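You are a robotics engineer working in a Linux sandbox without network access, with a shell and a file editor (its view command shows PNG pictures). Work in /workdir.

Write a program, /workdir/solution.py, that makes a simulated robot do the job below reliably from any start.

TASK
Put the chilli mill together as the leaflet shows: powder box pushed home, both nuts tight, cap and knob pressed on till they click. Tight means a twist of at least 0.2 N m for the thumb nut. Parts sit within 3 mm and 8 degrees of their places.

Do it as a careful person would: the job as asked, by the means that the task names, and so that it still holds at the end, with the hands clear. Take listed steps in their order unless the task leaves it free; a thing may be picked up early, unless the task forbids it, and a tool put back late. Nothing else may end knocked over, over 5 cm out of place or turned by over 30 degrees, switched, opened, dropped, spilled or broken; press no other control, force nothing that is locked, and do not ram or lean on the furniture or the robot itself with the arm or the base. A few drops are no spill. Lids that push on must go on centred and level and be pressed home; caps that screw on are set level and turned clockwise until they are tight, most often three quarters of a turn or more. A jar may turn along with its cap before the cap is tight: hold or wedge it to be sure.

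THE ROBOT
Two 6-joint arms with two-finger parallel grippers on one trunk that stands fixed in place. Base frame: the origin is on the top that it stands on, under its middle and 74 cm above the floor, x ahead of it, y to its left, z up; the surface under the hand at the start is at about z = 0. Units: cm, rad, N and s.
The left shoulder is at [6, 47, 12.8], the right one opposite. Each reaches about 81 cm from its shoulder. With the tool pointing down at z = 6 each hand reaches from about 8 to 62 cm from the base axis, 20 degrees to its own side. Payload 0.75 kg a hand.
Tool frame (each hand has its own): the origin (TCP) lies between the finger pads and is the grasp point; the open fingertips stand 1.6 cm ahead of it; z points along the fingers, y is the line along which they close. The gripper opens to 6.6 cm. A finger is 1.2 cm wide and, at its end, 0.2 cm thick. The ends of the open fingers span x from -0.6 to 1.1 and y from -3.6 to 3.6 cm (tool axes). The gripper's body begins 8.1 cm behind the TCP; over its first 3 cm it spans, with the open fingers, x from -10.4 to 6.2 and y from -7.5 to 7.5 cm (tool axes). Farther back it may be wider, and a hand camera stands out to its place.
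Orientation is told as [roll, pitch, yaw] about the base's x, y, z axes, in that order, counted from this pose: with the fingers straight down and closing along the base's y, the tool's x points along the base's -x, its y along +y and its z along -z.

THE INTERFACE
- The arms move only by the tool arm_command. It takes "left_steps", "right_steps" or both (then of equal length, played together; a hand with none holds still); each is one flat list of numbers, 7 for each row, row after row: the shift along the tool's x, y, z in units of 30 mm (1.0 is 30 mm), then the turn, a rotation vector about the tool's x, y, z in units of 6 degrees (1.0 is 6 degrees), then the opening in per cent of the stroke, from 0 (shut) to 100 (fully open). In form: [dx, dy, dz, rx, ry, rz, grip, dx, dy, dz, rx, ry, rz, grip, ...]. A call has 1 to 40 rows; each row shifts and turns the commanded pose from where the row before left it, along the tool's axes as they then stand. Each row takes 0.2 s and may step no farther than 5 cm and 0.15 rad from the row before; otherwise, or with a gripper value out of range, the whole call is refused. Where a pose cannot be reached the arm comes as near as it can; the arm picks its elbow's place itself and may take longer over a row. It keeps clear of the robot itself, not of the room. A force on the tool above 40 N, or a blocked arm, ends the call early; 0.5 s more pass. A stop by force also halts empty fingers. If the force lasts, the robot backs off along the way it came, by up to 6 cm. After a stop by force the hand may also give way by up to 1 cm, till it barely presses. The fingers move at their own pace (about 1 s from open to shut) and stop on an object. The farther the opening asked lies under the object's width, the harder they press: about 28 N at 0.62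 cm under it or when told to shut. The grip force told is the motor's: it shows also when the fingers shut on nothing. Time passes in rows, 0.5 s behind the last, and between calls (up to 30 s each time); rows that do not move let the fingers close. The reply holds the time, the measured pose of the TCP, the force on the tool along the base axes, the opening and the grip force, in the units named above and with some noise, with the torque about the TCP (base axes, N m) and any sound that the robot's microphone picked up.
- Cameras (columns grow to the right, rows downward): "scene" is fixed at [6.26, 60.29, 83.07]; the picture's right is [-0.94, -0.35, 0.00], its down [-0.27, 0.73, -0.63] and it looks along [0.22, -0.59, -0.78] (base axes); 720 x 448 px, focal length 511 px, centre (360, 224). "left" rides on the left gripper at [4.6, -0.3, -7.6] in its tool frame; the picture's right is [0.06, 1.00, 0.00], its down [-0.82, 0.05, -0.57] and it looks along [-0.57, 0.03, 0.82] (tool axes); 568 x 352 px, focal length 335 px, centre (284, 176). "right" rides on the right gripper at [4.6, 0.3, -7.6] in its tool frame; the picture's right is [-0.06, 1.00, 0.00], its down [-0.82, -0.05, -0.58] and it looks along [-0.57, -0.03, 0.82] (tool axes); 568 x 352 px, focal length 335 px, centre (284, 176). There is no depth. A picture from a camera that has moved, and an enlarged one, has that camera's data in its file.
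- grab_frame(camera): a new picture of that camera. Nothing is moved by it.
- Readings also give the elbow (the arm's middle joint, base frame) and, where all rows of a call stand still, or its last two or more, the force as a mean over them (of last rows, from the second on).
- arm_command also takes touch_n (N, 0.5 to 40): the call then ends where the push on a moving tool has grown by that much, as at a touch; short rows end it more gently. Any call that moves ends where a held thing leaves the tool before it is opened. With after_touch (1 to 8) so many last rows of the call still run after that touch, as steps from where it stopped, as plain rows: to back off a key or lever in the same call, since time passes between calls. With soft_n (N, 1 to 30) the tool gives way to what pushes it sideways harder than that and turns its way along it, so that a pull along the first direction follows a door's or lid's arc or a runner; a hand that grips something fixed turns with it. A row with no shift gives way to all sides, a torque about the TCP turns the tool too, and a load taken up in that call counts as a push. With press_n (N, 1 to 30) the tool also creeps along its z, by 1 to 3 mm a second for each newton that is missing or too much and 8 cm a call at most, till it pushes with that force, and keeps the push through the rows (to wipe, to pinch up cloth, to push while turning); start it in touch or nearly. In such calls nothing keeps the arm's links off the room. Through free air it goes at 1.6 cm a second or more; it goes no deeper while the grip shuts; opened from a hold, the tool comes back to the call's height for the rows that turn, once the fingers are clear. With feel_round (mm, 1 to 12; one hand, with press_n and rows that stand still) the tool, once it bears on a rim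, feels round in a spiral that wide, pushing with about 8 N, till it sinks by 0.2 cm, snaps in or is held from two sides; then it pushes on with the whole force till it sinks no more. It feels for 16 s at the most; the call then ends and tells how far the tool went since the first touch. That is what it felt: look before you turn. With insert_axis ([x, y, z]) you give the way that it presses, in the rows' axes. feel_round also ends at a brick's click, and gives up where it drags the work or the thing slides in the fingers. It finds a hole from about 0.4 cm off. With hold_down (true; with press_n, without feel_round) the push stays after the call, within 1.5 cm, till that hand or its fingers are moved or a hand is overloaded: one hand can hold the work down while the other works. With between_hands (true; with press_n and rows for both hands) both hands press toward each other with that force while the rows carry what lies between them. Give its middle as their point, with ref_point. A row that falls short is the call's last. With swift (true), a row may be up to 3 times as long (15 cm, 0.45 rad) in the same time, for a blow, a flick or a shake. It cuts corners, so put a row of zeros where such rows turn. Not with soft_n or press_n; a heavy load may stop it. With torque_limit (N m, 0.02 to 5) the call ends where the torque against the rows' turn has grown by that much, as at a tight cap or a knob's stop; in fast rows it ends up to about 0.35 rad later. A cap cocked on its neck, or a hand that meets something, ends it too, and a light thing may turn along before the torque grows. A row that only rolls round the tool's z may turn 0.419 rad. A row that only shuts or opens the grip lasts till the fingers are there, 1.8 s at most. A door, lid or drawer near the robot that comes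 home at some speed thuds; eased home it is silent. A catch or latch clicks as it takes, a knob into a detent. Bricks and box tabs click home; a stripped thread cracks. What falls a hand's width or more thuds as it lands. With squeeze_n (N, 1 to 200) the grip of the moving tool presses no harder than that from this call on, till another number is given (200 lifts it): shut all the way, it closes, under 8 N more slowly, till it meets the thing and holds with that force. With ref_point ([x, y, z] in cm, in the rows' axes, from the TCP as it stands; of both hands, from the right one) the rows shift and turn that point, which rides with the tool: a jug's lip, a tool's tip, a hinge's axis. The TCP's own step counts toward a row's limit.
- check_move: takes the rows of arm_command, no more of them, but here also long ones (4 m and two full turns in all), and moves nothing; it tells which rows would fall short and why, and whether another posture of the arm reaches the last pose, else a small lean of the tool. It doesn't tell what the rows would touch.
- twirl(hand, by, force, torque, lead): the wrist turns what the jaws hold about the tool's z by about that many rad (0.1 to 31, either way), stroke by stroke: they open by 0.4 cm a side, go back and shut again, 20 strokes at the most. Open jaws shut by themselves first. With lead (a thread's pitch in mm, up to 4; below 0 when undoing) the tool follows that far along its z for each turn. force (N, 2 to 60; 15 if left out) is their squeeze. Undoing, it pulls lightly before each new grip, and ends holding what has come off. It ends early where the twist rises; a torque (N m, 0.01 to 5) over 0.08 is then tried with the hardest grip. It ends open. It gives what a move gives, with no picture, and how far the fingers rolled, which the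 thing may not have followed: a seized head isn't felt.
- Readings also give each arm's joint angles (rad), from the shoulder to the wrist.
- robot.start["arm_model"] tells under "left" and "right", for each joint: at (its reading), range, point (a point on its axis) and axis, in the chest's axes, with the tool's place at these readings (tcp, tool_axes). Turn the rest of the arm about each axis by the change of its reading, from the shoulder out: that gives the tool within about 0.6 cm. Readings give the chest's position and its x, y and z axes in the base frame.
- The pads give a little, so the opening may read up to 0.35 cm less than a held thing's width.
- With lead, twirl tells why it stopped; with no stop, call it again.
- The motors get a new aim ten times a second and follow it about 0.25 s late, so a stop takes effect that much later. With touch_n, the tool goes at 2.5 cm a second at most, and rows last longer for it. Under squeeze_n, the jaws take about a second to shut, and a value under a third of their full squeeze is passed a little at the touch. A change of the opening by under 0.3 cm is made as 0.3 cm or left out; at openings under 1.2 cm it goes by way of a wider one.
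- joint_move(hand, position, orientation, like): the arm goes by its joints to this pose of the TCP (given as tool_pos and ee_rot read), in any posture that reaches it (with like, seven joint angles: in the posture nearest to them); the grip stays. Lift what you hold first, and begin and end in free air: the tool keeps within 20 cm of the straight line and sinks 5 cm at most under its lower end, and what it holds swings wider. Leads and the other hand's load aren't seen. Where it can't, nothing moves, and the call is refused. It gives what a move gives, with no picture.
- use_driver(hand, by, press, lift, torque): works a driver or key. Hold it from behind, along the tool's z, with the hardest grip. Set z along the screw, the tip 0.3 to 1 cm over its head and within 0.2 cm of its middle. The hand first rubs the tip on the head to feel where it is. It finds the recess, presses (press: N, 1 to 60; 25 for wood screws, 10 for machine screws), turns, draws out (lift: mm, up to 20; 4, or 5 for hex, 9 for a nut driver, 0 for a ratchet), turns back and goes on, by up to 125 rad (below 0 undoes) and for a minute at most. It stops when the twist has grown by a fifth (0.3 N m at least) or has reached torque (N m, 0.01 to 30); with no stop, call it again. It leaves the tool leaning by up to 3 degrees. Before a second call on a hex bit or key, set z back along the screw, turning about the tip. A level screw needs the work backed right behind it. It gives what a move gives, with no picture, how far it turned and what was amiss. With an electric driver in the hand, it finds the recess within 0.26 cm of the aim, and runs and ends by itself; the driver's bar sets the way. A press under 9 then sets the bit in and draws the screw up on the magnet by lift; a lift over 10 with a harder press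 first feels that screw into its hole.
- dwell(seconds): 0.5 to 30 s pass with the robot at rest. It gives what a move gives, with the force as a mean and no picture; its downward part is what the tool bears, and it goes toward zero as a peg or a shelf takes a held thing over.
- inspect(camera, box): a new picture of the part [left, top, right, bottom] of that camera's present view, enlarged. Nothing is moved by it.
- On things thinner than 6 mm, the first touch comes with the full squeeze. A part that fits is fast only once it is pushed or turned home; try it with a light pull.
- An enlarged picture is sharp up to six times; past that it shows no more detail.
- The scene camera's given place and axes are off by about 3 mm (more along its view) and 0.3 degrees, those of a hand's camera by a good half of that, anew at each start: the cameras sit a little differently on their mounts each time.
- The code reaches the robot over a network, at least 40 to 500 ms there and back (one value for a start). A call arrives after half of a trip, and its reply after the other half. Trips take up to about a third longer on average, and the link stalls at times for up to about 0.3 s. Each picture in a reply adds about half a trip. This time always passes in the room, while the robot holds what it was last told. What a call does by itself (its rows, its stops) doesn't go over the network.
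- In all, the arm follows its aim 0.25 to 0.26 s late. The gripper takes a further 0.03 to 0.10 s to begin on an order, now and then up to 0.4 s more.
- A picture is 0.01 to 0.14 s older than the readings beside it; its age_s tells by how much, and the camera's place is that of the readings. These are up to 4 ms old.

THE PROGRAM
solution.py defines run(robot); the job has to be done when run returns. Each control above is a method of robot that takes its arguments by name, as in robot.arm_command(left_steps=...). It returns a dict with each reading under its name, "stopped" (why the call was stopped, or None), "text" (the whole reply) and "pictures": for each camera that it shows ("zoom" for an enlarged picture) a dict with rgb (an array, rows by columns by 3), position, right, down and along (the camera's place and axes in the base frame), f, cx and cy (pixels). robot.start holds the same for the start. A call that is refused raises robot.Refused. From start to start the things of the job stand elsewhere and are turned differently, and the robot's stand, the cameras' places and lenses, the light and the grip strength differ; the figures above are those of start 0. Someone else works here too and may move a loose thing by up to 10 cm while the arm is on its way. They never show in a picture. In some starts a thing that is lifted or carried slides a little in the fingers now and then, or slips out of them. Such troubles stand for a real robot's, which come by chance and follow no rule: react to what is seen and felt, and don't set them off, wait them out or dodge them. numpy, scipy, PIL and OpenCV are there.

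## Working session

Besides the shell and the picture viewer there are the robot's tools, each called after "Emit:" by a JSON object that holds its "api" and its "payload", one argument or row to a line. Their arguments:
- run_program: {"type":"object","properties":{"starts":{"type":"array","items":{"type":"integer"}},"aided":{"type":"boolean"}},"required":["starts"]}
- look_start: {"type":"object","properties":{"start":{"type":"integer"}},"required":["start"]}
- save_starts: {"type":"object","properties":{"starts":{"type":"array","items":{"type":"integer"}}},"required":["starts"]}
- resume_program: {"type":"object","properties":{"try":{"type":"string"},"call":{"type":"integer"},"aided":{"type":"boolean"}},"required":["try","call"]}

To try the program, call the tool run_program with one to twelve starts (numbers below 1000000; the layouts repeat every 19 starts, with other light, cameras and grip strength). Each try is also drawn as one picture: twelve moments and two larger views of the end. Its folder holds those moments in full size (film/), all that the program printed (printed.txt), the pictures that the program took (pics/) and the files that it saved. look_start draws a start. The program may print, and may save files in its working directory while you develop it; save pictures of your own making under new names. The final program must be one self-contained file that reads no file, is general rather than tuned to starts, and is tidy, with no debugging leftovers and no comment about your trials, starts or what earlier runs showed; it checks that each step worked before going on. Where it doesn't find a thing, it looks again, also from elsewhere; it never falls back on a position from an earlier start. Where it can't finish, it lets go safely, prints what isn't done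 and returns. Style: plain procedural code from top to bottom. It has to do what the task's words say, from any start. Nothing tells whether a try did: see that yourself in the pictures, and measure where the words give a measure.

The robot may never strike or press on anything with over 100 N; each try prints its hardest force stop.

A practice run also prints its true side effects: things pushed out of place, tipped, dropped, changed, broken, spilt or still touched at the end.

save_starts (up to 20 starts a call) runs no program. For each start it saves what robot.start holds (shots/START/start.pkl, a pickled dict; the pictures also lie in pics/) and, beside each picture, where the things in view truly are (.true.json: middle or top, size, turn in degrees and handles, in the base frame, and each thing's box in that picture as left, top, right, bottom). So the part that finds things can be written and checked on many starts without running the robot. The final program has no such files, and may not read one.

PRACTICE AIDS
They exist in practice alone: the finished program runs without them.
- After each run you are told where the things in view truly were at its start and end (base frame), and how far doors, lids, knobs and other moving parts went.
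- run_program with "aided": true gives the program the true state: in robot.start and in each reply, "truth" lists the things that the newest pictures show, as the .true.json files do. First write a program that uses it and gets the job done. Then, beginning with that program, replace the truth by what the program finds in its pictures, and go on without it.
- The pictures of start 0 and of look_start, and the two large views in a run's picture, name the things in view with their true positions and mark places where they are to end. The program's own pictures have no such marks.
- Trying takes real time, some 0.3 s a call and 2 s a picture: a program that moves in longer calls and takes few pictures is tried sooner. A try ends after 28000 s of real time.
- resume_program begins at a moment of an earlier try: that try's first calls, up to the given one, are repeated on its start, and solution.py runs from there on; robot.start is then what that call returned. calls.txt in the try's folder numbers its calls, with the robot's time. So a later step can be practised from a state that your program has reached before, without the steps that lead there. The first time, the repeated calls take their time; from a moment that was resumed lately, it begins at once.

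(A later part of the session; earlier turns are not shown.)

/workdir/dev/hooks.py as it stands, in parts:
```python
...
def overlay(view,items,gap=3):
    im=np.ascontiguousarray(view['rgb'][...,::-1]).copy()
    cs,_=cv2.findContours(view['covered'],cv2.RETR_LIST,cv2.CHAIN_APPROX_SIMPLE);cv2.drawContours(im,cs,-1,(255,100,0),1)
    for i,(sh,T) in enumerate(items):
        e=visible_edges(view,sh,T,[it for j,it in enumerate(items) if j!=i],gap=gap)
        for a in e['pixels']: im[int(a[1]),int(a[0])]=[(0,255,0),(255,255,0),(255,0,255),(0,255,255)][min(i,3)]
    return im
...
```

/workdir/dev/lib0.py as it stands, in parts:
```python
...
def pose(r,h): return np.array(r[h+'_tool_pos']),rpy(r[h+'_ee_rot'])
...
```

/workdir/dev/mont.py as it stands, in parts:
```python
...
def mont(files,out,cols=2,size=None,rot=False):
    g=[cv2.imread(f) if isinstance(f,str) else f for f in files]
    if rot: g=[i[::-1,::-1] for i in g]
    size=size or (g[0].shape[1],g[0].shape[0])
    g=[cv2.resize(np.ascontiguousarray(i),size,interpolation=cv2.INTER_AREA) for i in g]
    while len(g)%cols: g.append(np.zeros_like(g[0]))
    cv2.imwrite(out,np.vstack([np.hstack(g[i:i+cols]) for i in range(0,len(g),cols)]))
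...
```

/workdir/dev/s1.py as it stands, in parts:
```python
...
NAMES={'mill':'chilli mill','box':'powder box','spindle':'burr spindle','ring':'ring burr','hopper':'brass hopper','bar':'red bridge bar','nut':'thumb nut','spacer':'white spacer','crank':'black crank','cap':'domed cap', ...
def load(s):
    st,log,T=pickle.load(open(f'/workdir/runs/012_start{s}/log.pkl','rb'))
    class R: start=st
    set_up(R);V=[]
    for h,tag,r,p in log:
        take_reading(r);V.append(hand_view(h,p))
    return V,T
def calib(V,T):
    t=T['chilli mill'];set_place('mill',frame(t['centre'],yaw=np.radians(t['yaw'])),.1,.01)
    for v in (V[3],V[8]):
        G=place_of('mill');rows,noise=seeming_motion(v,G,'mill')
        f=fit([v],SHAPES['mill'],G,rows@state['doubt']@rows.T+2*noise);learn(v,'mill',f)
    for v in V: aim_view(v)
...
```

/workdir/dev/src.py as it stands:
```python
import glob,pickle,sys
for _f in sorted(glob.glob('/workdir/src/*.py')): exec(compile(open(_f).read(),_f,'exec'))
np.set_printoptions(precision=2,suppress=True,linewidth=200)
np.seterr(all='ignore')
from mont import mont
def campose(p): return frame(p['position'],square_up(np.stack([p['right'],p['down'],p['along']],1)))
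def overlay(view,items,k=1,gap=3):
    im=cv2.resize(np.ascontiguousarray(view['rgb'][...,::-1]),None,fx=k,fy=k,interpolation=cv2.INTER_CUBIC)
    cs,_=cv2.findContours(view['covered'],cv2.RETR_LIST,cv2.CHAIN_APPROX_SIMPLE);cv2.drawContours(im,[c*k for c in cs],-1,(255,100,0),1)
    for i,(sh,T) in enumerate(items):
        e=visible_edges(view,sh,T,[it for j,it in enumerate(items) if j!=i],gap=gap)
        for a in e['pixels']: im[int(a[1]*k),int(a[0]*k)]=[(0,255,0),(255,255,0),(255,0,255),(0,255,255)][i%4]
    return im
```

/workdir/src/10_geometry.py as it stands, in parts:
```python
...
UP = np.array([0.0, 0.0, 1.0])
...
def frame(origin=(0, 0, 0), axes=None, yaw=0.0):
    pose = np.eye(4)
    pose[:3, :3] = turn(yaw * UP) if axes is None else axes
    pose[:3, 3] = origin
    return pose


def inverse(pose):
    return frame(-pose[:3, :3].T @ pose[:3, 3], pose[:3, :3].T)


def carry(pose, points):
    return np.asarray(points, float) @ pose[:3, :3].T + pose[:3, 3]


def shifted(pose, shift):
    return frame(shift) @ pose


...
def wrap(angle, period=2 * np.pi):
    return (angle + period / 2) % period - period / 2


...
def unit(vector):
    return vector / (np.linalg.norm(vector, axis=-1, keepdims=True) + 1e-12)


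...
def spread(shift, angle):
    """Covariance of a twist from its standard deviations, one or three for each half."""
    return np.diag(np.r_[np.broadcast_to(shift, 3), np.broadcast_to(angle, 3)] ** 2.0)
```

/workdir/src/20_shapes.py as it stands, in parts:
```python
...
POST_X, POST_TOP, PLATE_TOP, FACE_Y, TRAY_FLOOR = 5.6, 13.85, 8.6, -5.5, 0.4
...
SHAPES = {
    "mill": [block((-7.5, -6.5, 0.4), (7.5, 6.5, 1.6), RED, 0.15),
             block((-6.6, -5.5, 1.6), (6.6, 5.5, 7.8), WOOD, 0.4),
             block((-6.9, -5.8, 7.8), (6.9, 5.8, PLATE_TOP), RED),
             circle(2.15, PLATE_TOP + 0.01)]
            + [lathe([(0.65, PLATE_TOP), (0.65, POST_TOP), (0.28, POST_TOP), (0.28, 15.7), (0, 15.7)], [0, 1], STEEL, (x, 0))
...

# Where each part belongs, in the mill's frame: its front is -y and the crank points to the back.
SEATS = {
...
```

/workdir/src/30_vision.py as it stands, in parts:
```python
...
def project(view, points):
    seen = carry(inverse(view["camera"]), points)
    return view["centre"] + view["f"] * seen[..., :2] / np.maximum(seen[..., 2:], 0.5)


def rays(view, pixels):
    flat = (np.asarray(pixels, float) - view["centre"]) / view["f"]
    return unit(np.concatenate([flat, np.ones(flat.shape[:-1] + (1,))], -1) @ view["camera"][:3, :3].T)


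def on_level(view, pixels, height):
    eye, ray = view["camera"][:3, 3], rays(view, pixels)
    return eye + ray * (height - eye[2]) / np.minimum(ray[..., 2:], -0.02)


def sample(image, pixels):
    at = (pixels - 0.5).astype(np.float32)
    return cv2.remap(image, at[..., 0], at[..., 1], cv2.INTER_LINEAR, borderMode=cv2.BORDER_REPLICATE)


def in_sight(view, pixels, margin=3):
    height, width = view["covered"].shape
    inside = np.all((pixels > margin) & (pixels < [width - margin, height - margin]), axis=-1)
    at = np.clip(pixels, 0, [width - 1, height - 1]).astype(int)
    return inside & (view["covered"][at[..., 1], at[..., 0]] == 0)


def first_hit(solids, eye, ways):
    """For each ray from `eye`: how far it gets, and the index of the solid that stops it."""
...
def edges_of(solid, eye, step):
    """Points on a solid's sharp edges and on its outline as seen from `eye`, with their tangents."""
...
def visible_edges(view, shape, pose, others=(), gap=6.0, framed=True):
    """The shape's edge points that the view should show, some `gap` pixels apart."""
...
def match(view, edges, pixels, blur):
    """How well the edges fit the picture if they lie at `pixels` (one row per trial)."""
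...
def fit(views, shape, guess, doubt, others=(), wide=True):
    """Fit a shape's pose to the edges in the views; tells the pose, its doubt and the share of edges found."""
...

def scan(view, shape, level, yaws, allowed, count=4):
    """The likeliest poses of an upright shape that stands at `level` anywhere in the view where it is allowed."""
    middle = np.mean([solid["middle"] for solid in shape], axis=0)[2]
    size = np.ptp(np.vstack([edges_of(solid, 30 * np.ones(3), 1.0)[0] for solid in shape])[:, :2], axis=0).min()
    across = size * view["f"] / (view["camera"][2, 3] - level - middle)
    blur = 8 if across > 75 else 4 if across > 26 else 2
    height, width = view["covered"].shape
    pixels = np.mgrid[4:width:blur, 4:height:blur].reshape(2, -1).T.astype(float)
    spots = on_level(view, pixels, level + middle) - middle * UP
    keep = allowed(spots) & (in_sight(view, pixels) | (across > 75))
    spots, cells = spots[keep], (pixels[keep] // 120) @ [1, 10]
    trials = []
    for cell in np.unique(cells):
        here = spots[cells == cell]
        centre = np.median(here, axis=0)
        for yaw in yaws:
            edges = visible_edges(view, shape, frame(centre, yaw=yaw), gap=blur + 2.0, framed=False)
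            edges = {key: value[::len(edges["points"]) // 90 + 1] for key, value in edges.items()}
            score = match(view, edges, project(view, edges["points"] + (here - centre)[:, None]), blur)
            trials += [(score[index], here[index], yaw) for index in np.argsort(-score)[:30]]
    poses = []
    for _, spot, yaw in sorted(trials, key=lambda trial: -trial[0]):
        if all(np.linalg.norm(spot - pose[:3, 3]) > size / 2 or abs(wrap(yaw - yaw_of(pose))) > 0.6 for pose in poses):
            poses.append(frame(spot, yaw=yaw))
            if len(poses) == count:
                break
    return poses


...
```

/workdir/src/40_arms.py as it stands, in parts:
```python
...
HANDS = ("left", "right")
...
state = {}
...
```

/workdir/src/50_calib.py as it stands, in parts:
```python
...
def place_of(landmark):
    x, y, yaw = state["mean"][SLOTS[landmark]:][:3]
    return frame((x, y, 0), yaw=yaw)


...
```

```bash
cd /workdir/dev; cat > s3.py <<'EOF'
from s1 import *
def inner(v,shape,pose):
    e=visible_edges(v,shape,pose,framed=False)['pixels'];lo,hi=e.min(0),e.max(0)
    px=np.stack(np.meshgrid(*np.linspace(lo,hi,24).T),-1).reshape(-1,2);px=px[in_sight(v,px)]
    w=first_hit(shape,carry(inverse(pose),v['camera'][:3,3]),rays(v,px)@pose[:3,:3])[1]
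    return sample(v['tones'],px[None,w>=0])[0] if (w>=0).any() else np.zeros((1,3))
crops=[]
for s in (19,21,26,29,30,32,34):
    V,T=load(s);calib(V,T)
    for tn,cands,names in (('burr tray',(4,7),('tray','box','ring','hopper','table')),('crank tray',(9,2),('tray','bar','nut','spacer','cap','knob','crank'))):
        v=min([V[i] for i in cands],key=lambda v:abs(v['camera'][1,3]-T[tn]['centre'][1]))
        for n in names:
            t=T[NAMES.get(n,tn)];lev={'tray':0,'bar':1.2,'crank':.9}.get(n,.4)
            p=frame(t['centre'][:2]+[lev],yaw=np.radians(t['yaw']) if n in('box','bar','crank') else 0)
            if n=='table': x=inner(v,SHAPES['ring'],shifted(p,(0,19,0)))
            else:
                if n=='crank':
                    c=project(v,p[:3,3]).astype(int);crops.append(cv2.resize(cv2.getRectSubPix(np.ascontiguousarray(v['rgb'][...,::-1]),(100,100),tuple(map(float,c))),None,fx=2.4,fy=2.4,interpolation=cv2.INTER_CUBIC));p=p@frame((-3.5,0,0))
                f=fit([v],SHAPES[n],p,spread((.3,.3,.2),(.01,.01,.03)));x=inner(v,SHAPES[n],f['pose'])
            if n=='tray': white=np.median(x,0)
            else: x=x-white
            if n=='cap':
                c=project(v,p[:3,3]+UP).astype(int);crops.append(cv2.resize(cv2.getRectSubPix(np.ascontiguousarray(v['rgb'][...,::-1]),(40,40),tuple(map(float,c))),None,fx=6,fy=6,interpolation=cv2.INTER_CUBIC))
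            print(n,s,*[np.percentile(x[:,k],[10,50,95]) for k in range(3)])
mont(crops,'/workdir/pics/a.png',7,rot=True)
EOF
python3 s3.py | sort -k1,1 -s
```

```text
bar 19 [-1.08 -0.76 -0.64] [0.58 0.83 0.92] [0.02 0.04 0.09]
bar 21 [-1.  -0.8 -0.6] [0.55 0.94 1.  ] [0.03 0.05 0.12]
bar 26 [-0.97 -0.83 -0.61] [0.44 0.9  0.96] [0.02 0.04 0.08]
bar 29 [-0.95 -0.81 -0.64] [0.51 0.91 0.97] [0.03 0.05 0.09]
bar 30 [-0.78 -0.69 -0.41] [0.58 0.97 1.06] [0.03 0.05 0.11]
bar 32 [-0.96 -0.82 -0.61] [0.55 0.92 0.98] [0.02 0.04 0.07]
bar 34 [-0.96 -0.79 -0.61] [0.56 0.93 0.98] [0.03 0.05 0.09]
box 19 [-0.83 -0.58 -0.29] [0.12 0.27 0.34] [0.03 0.23 0.33]
box 21 [-0.7  -0.43 -0.16] [0.16 0.27 0.33] [0.03 0.23 0.32]
box 26 [-0.89 -0.57 -0.23] [0.15 0.27 0.34] [0.03 0.23 0.33]
box 29 [-0.7  -0.4  -0.11] [0.23 0.27 0.33] [0.19 0.23 0.34]
box 30 [-0.66 -0.4  -0.09] [0.23 0.26 0.32] [0.17 0.21 0.33]
box 32 [-0.8  -0.48 -0.17] [0.16 0.26 0.33] [0.02 0.21 0.35]
box 34 [-0.74 -0.51 -0.18] [0.15 0.28 0.33] [0.03 0.24 0.32]
cap 19 [-0.33 -0.29 -0.21] [0.   0.01 0.02] [0.01 0.02 0.03]
cap 21 [-0.36 -0.25  0.19] [-0.07 -0.01  0.  ] [-0.12 -0.02  0.02]
cap 26 [-0.29 -0.19  0.32] [-0.06 -0.01  0.  ] [-0.1  -0.03  0.02]
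cap 29 [-0.31 -0.21  0.18] [-0.07 -0.02 -0.  ] [-0.11 -0.03  0.01]
cap 30 [-0.38 -0.26  0.29] [-0.09 -0.03  0.01] [-0.13 -0.03  0.02]
cap 32 [-0.33 -0.23  0.33] [-0.04 -0.02 -0.  ] [-0.07 -0.03  0.01]
cap 34 [-0.32 -0.24  0.31] [-0.05 -0.02  0.01] [-0.11 -0.03  0.02]
crank 19 [-0.88 -0.21  0.  ] [0.01 0.02 0.05] [-0.02 -0.    0.02]
crank 21 [-1.29 -1.07 -0.27] [-0.18 -0.02  0.03] [-0.05 -0.02  0.03]
crank 26 [-1.16 -1.08 -0.41] [-0.06 -0.02 -0.  ] [-0.08 -0.06 -0.01]
crank 29 [-1.32 -1.16 -0.47] [-0.03 -0.02  0.01] [-0.06 -0.04  0.01]
crank 30 [-1.07 -0.93 -0.09] [-0.01  0.01  0.05] [-0.07 -0.03  0.03]
crank 32 [-1.25 -1.11 -0.69] [-0.04 -0.02  0.01] [-0.07 -0.05  0.  ]
crank 34 [-1.25 -1.11 -0.65] [-0.03 -0.02  0.  ] [-0.07 -0.06  0.  ]
hopper 19 [-1.14 -0.88 -0.33] [0.2  0.38 0.61] [0.34 0.9  1.34]
hopper 21 [-1.13 -0.92 -0.34] [0.19 0.38 0.58] [0.31 0.9  1.28]
hopper 26 [-1.14 -0.91 -0.31] [0.19 0.38 0.58] [0.32 0.89 1.3 ]
hopper 29 [-1.17 -0.92 -0.32] [0.19 0.39 0.59] [0.29 0.91 1.4 ]
hopper 30 [-1.19 -0.97 -0.32] [0.18 0.38 0.56] [0.33 0.9  1.24]
hopper 32 [-1.17 -0.93 -0.35] [0.18 0.39 0.59] [0.32 0.9  1.26]
hopper 34 [-1.07 -0.88 -0.26] [0.2  0.38 0.59] [0.33 0.88 1.33]
knob 19 [-0.55 -0.26 -0.06] [0.22 0.28 0.33] [0.22 0.31 0.37]
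knob 21 [-0.71 -0.37 -0.23] [0.18 0.25 0.3 ] [0.17 0.27 0.32]
knob 26 [-0.63 -0.33 -0.19] [0.17 0.25 0.3 ] [0.15 0.26 0.3 ]
knob 29 [-0.6  -0.44 -0.31] [0.19 0.25 0.29] [0.19 0.27 0.32]
knob 30 [-0.48 -0.1   0.14] [0.17 0.27 0.31] [0.19 0.31 0.36]
knob 32 [-0.71 -0.49 -0.34] [0.19 0.26 0.3 ] [0.19 0.26 0.31]
knob 34 [-0.64 -0.35 -0.21] [0.19 0.25 0.29] [0.18 0.26 0.31]
nut 19 [-0.57 -0.53 -0.38] [0.16 0.25 0.27] [0.34 0.7  0.79]
nut 21 [-0.69 -0.66 -0.47] [0.16 0.28 0.3 ] [0.29 0.72 0.79]
nut 26 [-0.71 -0.66 -0.38] [0.15 0.27 0.29] [0.31 0.7  0.79]
nut 29 [-0.61 -0.54 -0.22] [0.13 0.24 0.26] [0.25 0.69 0.77]
nut 30 [-0.75 -0.71 -0.47] [0.14 0.21 0.24] [0.26 0.65 0.74]
nut 32 [-0.63 -0.55 -0.3 ] [0.16 0.26 0.28] [0.29 0.66 0.75]
nut 34 [-0.67 -0.62 -0.41] [0.18 0.27 0.29] [0.35 0.71 0.79]
ring 19 [-0.87 -0.58 -0.31] [-0.05 -0.03 -0.  ] [-0.08 -0.04 -0.  ]
ring 21 [-0.81 -0.63 -0.29] [-0.06 -0.03  0.  ] [-0.09 -0.04  0.01]
ring 26 [-0.83 -0.58 -0.27] [-0.05 -0.03 -0.01] [-0.09 -0.05 -0.01]
ring 29 [-0.65 -0.56 -0.29] [-0.05 -0.03  0.  ] [-0.09 -0.05 -0.  ]
ring 30 [-0.55 -0.5  -0.37] [-0.07 -0.05 -0.01] [-0.1  -0.06  0.01]
ring 32 [-0.68 -0.56 -0.32] [-0.05 -0.03 -0.  ] [-0.09 -0.06 -0.  ]
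ring 34 [-0.9  -0.66 -0.29] [-0.06 -0.02  0.  ] [-0.08 -0.04 -0.  ]
spacer 19 [-0.82 -0.13  0.13] [-0.02 -0.01  0.02] [-0.03 -0.01  0.03]
spacer 21 [-0.85 -0.2   0.04] [-0.02 -0.    0.02] [-0.03 -0.    0.04]
spacer 26 [-0.61 -0.06  0.11] [-0.01 -0.01  0.02] [-0.03 -0.01  0.02]
spacer 29 [-0.66  0.05  0.16] [-0.06 -0.03  0.02] [-0.04 -0.02  0.01]
spacer 30 [-0.69 -0.05  0.11] [-0.03 -0.02  0.02] [-0.05 -0.03  0.02]
spacer 32 [-0.62  0.05  0.21] [-0.02 -0.01  0.02] [-0.03 -0.02  0.01]
spacer 34 [-0.72 -0.12  0.11] [-0.01 -0.    0.01] [-0.03 -0.01  0.02]
table 19 [-0.66 -0.63 -0.61] [-0.31 -0.29 -0.27] [0.03 0.04 0.05]
table 21 [-4.98 -4.98 -4.98] [-0.1 -0.1 -0.1] [-0.17 -0.17 -0.17]
table 26 [-5.03 -5.03 -5.03] [-0.02 -0.02 -0.02] [-0.09 -0.09 -0.09]
table 29 [-0.64 -0.58 -0.56] [-0.32 -0.3  -0.28] [0.03 0.04 0.05]
table 30 [-0.78 -0.72 -0.6 ] [-0.33 -0.31 -0.3 ] [0.03 0.04 0.05]
table 32 [-0.75 -0.69 -0.66] [-0.3  -0.29 -0.28] [0.03 0.04 0.05]
table 34 [-4.99 -4.99 -4.99] [-0.1 -0.1 -0.1] [-0.18 -0.18 -0.18]
tray 19 [4.34 4.99 5.12] [-0.01 -0.    0.31] [0.1  0.11 0.66]
tray 19 [4.89 5.22 5.39] [0.09 0.11 0.37] [0.15 0.16 0.33]
tray 21 [4.42 4.98 5.19] [0.08 0.1  0.42] [0.15 0.17 0.65]
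tray 21 [5.01 5.32 5.43] [0.08 0.09 0.36] [0.17 0.17 0.25]
tray 26 [4.35 5.03 5.21] [0.01 0.02 0.35] [0.08 0.09 0.46]
tray 26 [4.79 5.08 5.18] [0.04 0.05 0.31] [0.09 0.1  0.19]
tray 29 [4.65 5.22 5.4 ] [0.08 0.08 0.42] [0.13 0.14 0.62]
tray 29 [4.98 5.37 5.47] [0.08 0.09 0.35] [0.13 0.14 0.19]
tray 30 [4.39 4.96 5.18] [0.02 0.04 0.39] [0.11 0.12 0.91]
tray 30 [4.67 5.14 5.46] [0.11 0.13 0.47] [0.15 0.17 0.28]
tray 32 [4.35 5.01 5.16] [-0.06 -0.05  0.29] [0.02 0.03 0.51]
tray 32 [4.67 5.09 5.23] [0.06 0.07 0.33] [0.08 0.09 0.21]
tray 34 [4.36 4.99 5.18] [0.08 0.1  0.41] [0.16 0.18 0.58]
tray 34 [4.64 5.12 5.23] [0.05 0.06 0.33] [0.11 0.12 0.19]
```

View /workdir/pics/a.png

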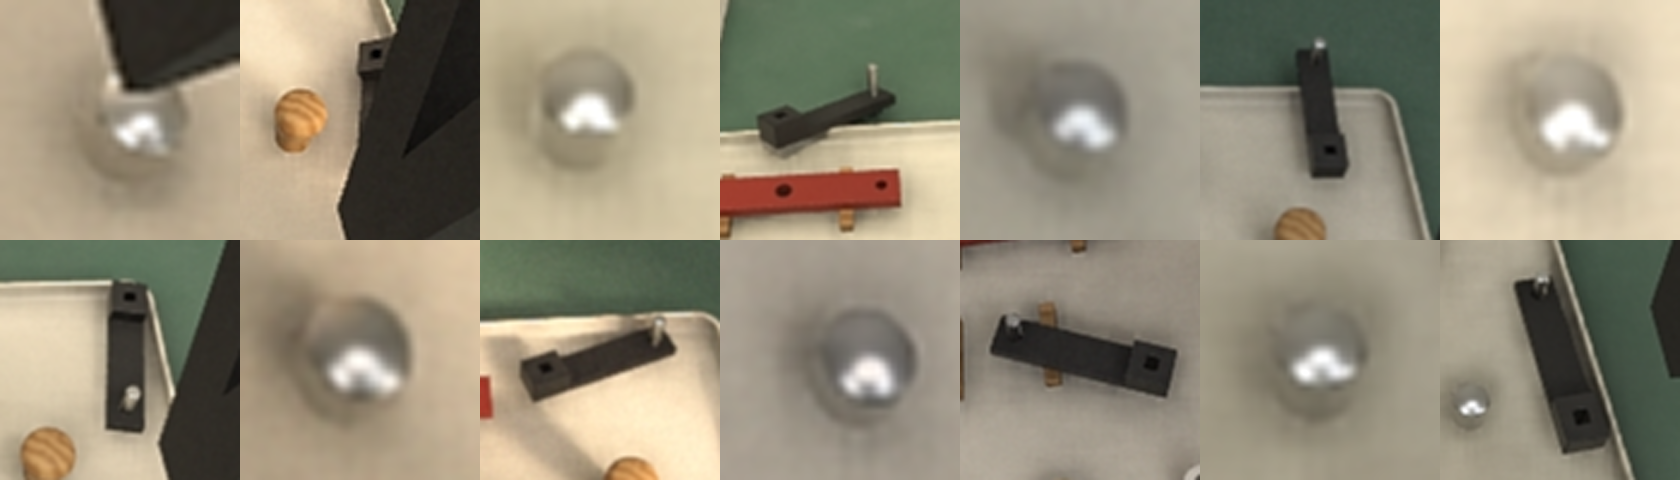

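```bash
cd /workdir && python3 - <<'EOF'
s=open('src/30_vision.py').read()
a=s.index('def scan(')
s=s[:a]+'''def painted(view, paint):
    """The pixels whose tones, counted from the tray's, lie within the paint's bounds."""
    tones = view["tones"] - view["white"]
    return np.all((tones > paint[0]) & (tones < paint[1]), axis=2) & (view["covered"] == 0)


def scan(view, shape, paint, stance, yaws, allowed, count):
    """The likeliest poses of a shape, turned from its stance by one of the yaws, wherever it is allowed."""
    outline = carry(stance, np.vstack([edges_of(solid, 30 * np.ones(3), 0.5)[0] for solid in shape]))
    middle, size = (outline.min(0) + outline.max(0)) / 2, np.ptp(outline[:, :2], axis=0).min()
    across = size * view["f"] / (view["camera"][2, 3] - middle[2])
    blur = 8 if across > 75 else 4 if across > 26 else 2
    height, width = view["covered"].shape
    pixels = np.mgrid[4:width:blur, 4:height:blur].reshape(2, -1).T
    share = cv2.blur(painted(view, paint).astype(np.float32), (int(across) + 1,) * 2)[pixels[:, 1], pixels[:, 0]]
    spots = on_level(view, pixels, middle[2])
    keep = allowed(spots) & (share > 0.3 * paint[2])
    spots, cells = spots[keep], (pixels[keep] // 120) @ [1, 10]
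    trials = []
    for cell in np.unique(cells):
        here = spots[cells == cell]
        centre = np.median(here, axis=0)
        for yaw in yaws:
            pose = frame(centre, yaw=yaw) @ frame(-middle) @ stance
            edges = visible_edges(view, shape, pose, gap=blur + 2.0, framed=False)
            edges = {key: value[::len(edges["points"]) // 90 + 1] for key, value in edges.items()}
            score = match(view, edges, project(view, edges["points"] + (here - centre)[:, None]), blur)
            trials += [(score[at], here[at], yaw, shifted(pose, here[at] - centre)) for at in np.argsort(-score)[:30]]
    best = []
    for trial in sorted(trials, key=lambda trial: -trial[0]):
        if len(best) < count and all(np.linalg.norm(trial[1] - kept[1]) > size / 2 or abs(wrap(trial[2] - kept[2])) > 0.6
                                     for kept in best):
            best.append(trial)
    return [trial[3] for trial in best]


def paint_share(view, shape, paint, pose):
    """How much of the shape's face in the view has its paint, as a share of what it should."""
    outline = visible_edges(view, shape, pose, framed=False)["pixels"]
    if not len(outline):
        return 0.0
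    pixels = np.stack(np.meshgrid(*np.linspace(outline.min(0), outline.max(0), 32).T), -1).reshape(-1, 2)
    pixels = pixels[in_sight(view, pixels)]
    inside = first_hit(shape, carry(inverse(pose), view["camera"][:3, 3]), rays(view, pixels) @ pose[:3, :3])[1] >= 0
    column, row = pixels[inside].astype(int).T
    return min(1.0, painted(view, paint)[row, column].sum() / (paint[2] * inside.sum() + 1))


def likeness(view, shape, pose, others=()):
    edges = visible_edges(view, shape, pose, others, gap=3.0, framed=False)
    return match(view, edges, edges["pixels"][None], 2)[0] if len(edges["points"]) else 0.0


'''
open('src/30_vision.py','w').write(s)
s=open('src/20_shapes.py').read()
s=s.replace('''# Where each part belongs''','''# Paints: bounds on lightness, redness and yellowness, counted from the tray's, and the share of a part that has them.
RED_PAINT = ((-9, 0.45, -0.2), (9, 9, 0.3), 0.4)
BRASS_PAINT = ((-9, 0.05, 0.45), (9, 0.8, 9), 0.5)
WOOD_PAINT = ((-9, 0.12, 0.08), (9, 0.45, 0.45), 0.6)
PAINTS = {
    "mill": RED_PAINT, "bar": RED_PAINT, "hopper": BRASS_PAINT, "nut": BRASS_PAINT,
    "box": WOOD_PAINT, "stand": WOOD_PAINT, "knob": WOOD_PAINT,
    "tray": ((-0.6, -0.1, -0.1), (0.6, 0.1, 0.1), 0.5),
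    "spindle": ((-9, -0.14, -0.2), (9, 0.14, 0.12), 0.4),
    "ring": ((-1.4, -0.14, -0.2), (-0.3, 0.08, 0.03), 0.6),
    "spacer": ((-0.45, -0.1, -0.08), (0.6, 0.08, 0.08), 0.5),
    "crank": ((-9, -0.14, -0.2), (-0.65, 0.12, 0.1), 0.6),
    "cap": ((-0.2, -0.18, -0.3), (9, 0.03, -0.055), 0.1),
}

# Where each part belongs''')
open('src/20_shapes.py','w').write(s)
EOF
cd dev; cat > s2.py <<'EOF'
from s1 import *
import sys
ims=[]
def white(v):
    px=np.mgrid[4:568:4,4:352:4].reshape(2,-1).T;p=on_level(v,px,.4)
    k=in_sight(v,px)&(p[:,0]<45)&(abs(p[:,1])>12)&(abs(p[:,1])<45);t=v['tones'][px[k,1],px[k,0]]
    return np.median(t[t[:,0]>np.percentile(t[:,0],90)-.35],0)
for s in (19,21,26,29,30,32,34):
    V,T=load(s);calib(V,T)
    for tn,cands,names in (('burr tray',(4,7),('tray','box','stand','ring','hopper')),('crank tray',(9,2),('tray','bar','nut','spacer','crank','cap','knob'))):
        v=min([V[i] for i in cands],key=lambda v:abs(v['camera'][1,3]-T[tn]['centre'][1]));items=[]
        v['white']=white(v)
        for n in names:
            if len(sys.argv)>1 and n not in sys.argv: continue
            t0=time.time();t=T[NAMES.get(n,tn)];out=[];best=(0,np.eye(4))
            yaws={'tray':np.radians([-4,0,4]),'box':np.arange(24)*np.pi/12,'crank':np.arange(36)*np.pi/18,'bar':np.arange(18)*np.pi/18,'stand':np.arange(6)*np.pi/12}.get(n,[0])
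            lev={'tray':0,'bar':1.2,'crank':.9}.get(n,.4)
            for p in scan(v,SHAPES[n],PAINTS[n],frame(lev*UP),yaws,inside,4):
                tl=.15 if n=='crank' else .01
                f=fit([v],SHAPES[n],p,spread((.5,.5,.3),(tl,tl,.1 if len(yaws)>1 else .01)))
                e=np.linalg.norm(carry(f['pose'],(3.45*(n=='crank'),0,0))[:2]-t['centre'][:2]);l=likeness(v,SHAPES[n],f['pose']);ps=paint_share(v,SHAPES[n],PAINTS[n],f['pose'])
                out.append(((l+f['share'])*ps,ps,e))
                if out[-1][0]>best[0]: best=(out[-1][0],f['pose'])
            items.append((SHAPES[n],best[1]))
            good=[o for o in out if o[2]<1.5 or n=='nut' and o[2]<7.5];bad=[o for o in out if o not in good]
            print(n,s,'good %.2f %.2f e%.1f'%max(good+[(0,0,0)]),'bad %.2f %.2f e%.1f'%max(bad+[(0,0,0)]),'  %.1fs'%(time.time()-t0))
        ims.append(overlay(v,items))
mont(ims[:12],'/workdir/pics/a.png',3,rot=True)
EOF
python3 s2.py | sort -k1,1 -s | awk '{k=$1; if(k!=p) printf "\n%s: ",k; p=k; printf "%s/%s ",$4,$8} END{print ""}'
```

```text
bar: 2.01/1.09 1.79/1.06 1.77/0.00 1.87/0.00 1.82/0.00 1.92/1.04 1.72/1.14 
box: 1.44/0.73 1.60/0.86 1.51/0.80 1.19/0.98 1.42/1.20 1.54/1.07 1.50/0.74 
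cap: 0.00/0.37 0.76/0.00 0.66/0.00 0.83/0.43 0.61/0.53 0.93/0.00 0.74/0.00 
crank: 0.00/0.00 1.39/0.00 1.90/0.00 2.31/0.00 1.44/0.00 1.89/1.57 1.93/0.00 
hopper: 1.82/0.21 1.84/0.30 1.86/0.21 1.70/0.17 1.63/0.24 1.79/0.22 1.86/0.35 
knob: 2.63/0.54 2.85/1.32 2.79/0.56 2.48/0.48 2.38/0.54 2.42/0.79 2.80/0.71 
nut: 2.45/0.00 2.30/0.00 2.12/0.00 2.18/0.00 2.32/0.00 2.41/0.00 2.24/0.00 
ring: 1.73/0.18 1.65/0.26 1.88/0.42 1.70/0.54 1.34/0.50 1.81/0.47 1.63/0.24 
spacer: 1.37/0.69 1.58/0.70 1.33/0.17 1.58/0.72 1.46/0.59 1.58/0.28 1.50/0.42 
stand: 1.48/1.15 2.30/1.16 2.17/1.08 2.09/1.37 2.20/1.18 2.16/1.15 2.36/0.91 
tray: 1.83/0.94 1.93/0.90 1.89/0.79 1.88/0.92 1.82/0.73 1.79/0.87 1.67/0.63 1.65/0.76 1.66/0.50 1.69/0.72 1.61/0.62 1.70/0.66 1.86/1.06 1.83/0.86 
```

```bash
cd /workdir/dev; cat > s4.py <<'EOF'
from s1 import *
def label(view,pose):
    across,up=np.meshgrid(np.linspace(-1,1,16),np.linspace(0,1,4))
    patches=[carry(pose,np.dstack([x,0*x+FACE_Y,z]).reshape(-1,3)) for x,z in ((3.2*across,5.6+up),(np.sign(across)*4.2+1.8*across,3+3*up))]
    px=[project(view,p) for p in patches];seen=[in_sight(view,p) for p in px]
    facing=-unit(view['camera'][:3,3]-patches[0].mean(0))@pose[:3,1]
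    if facing<.1 or min(s.mean() for s in seen)<.3: return None
    t=[sample(view['tones'],p[None,s])[0] for p,s in zip(px,seen)]
    return round(facing,2),(np.percentile(t[0],70,axis=0)-np.median(t[1],axis=0))
for s in (19,21,26,29,30,32,34):
    V,T=load(s);calib(V,T)
    for i in (3,8):
        G=fit([V[i]],SHAPES['mill'],place_of('mill'),spread(.3,.01))['pose']
        print(s,i,'front',label(V[i],G),'back',label(V[i],G@frame(yaw=np.pi)))
EOF
python3 s4.py; python3 - <<'EOF'
import sys;sys.path.insert(0,'/workdir/dev')
from s1 import *
V,T=load(19)
for h in HANDS:
    a=state['arms'][h];print(carry(inverse(a['tool']),a['points'][5]),a['tool'][:3,:3].T@a['axes'][5],a['range'].T)
import json
for i in range(19):
    for f in glob.glob('/workdir/shots/%d/pics/*.true.json'%i):
        d=json.load(open(f));d=d if isinstance(d,list) else d.get('things',d)
        c=[t for t in d if t['name']=='black crank']
        if c: print(i,c[0]['centre'],c[0]['yaw'],c[0]['tilt'],c[0]['foot_top_z']);break
EOF
```

```text
19 3 front None back (np.float64(0.34), array([ 0.15, -0.16, -0.04], dtype=float32))
19 8 front None back (np.float64(0.25), array([ 0.14, -0.18, -0.05], dtype=float32))
21 3 front None back (np.float64(0.12), array([ 0.17,  0.12, -0.03], dtype=float32))
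21 8 front None back (np.float64(0.43), array([ 0.11, -0.05, -0.01], dtype=float32))
26 3 front (np.float64(0.48), array([ 0.8 , -0.32,  0.12], dtype=float32)) back None
26 8 front (np.float64(0.5), array([ 0.82, -0.33,  0.13], dtype=float32)) back None
29 3 front (np.float64(0.11), array([ 0.12,  0.1 , -0.03], dtype=float32)) back None
29 8 front (np.float64(0.51), array([ 0.77, -0.26,  0.15], dtype=float32)) back None
30 3 front None back None
30 8 front None back None
32 3 front None back (np.float64(0.5), array([ 0.18, -0.01, -0.  ], dtype=float32))
32 8 front None back (np.float64(0.37), array([ 0.19, -0.06, -0.01], dtype=float32))
34 3 front None back None
34 8 front None back (np.float64(0.38), array([ 0.11, -0.05, -0.02], dtype=float32))
[ 0.   0.  -9.5] [-0.  0. -1.] [[-3.05 -1.82  0.03 -3.05 -1.83 -3.05]
 [ 3.05  1.22  3.11  3.05  2.2   3.05]]
[ 0.  -0.  -9.5] [0. 0. 1.] [[-3.05 -1.82  0.03 -3.05 -1.83 -3.05]
 [ 3.05  1.22  3.11  3.05  2.2   3.05]]
0 [39.5, -37.9, 2.1] 162.0 32 [0.4, 3.8]
1 [32.7, -20.9, 2.6] -89.0 0 [1.2, 3.9]
2 [51.7, -30.4, 2.4] -52.0 19 [0.0, 4.9]
3 [32.9, -25.5, 2.1] 30.0 26 [0.4, 3.7]
4 [46.7, -37.6, 2.3] -165.0 7 [0.4, 4.2]
5 [40.8, -36.9, 2.3] -86.0 7 [0.4, 4.1]
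6 [36.4, -17.1, 2.5] 142.0 12 [0.4, 4.5]
7 [48.3, -46.5, 2.5] 1.0 9 [0.4, 4.5]
8 [34.2, -41.9, 2.6] -121.0 17 [0.0, 5.1]
9 [40.8, -36.9, 1.8] 97.0 0 [0.4, 3.1]
10 [40.4, -34.4, 1.8] 171.0 0 [0.4, 3.1]
11 [42.6, -44.0, 1.8] -71.0 0 [0.4, 3.1]
12 [37.7, -21.6, 2.6] -92.0 0 [1.2, 3.9]
13 [31.2, -18.4, 2.4] 72.0 8 [0.4, 4.3]
14 [35.0, -43.3, 2.4] -110.0 13 [0.0, 4.7]
15 [30.9, -44.8, 1.8] 1.0 0 [0.4, 3.1]
16 [36.0, -26.8, 2.6] -52.0 0 [1.2, 3.9]
17 [46.5, -47.8, 2.4] -54.0 9 [0.4, 4.4]
18 [40.0, -43.2, 2.8] -136.0 0 [1.4, 4.1]
```

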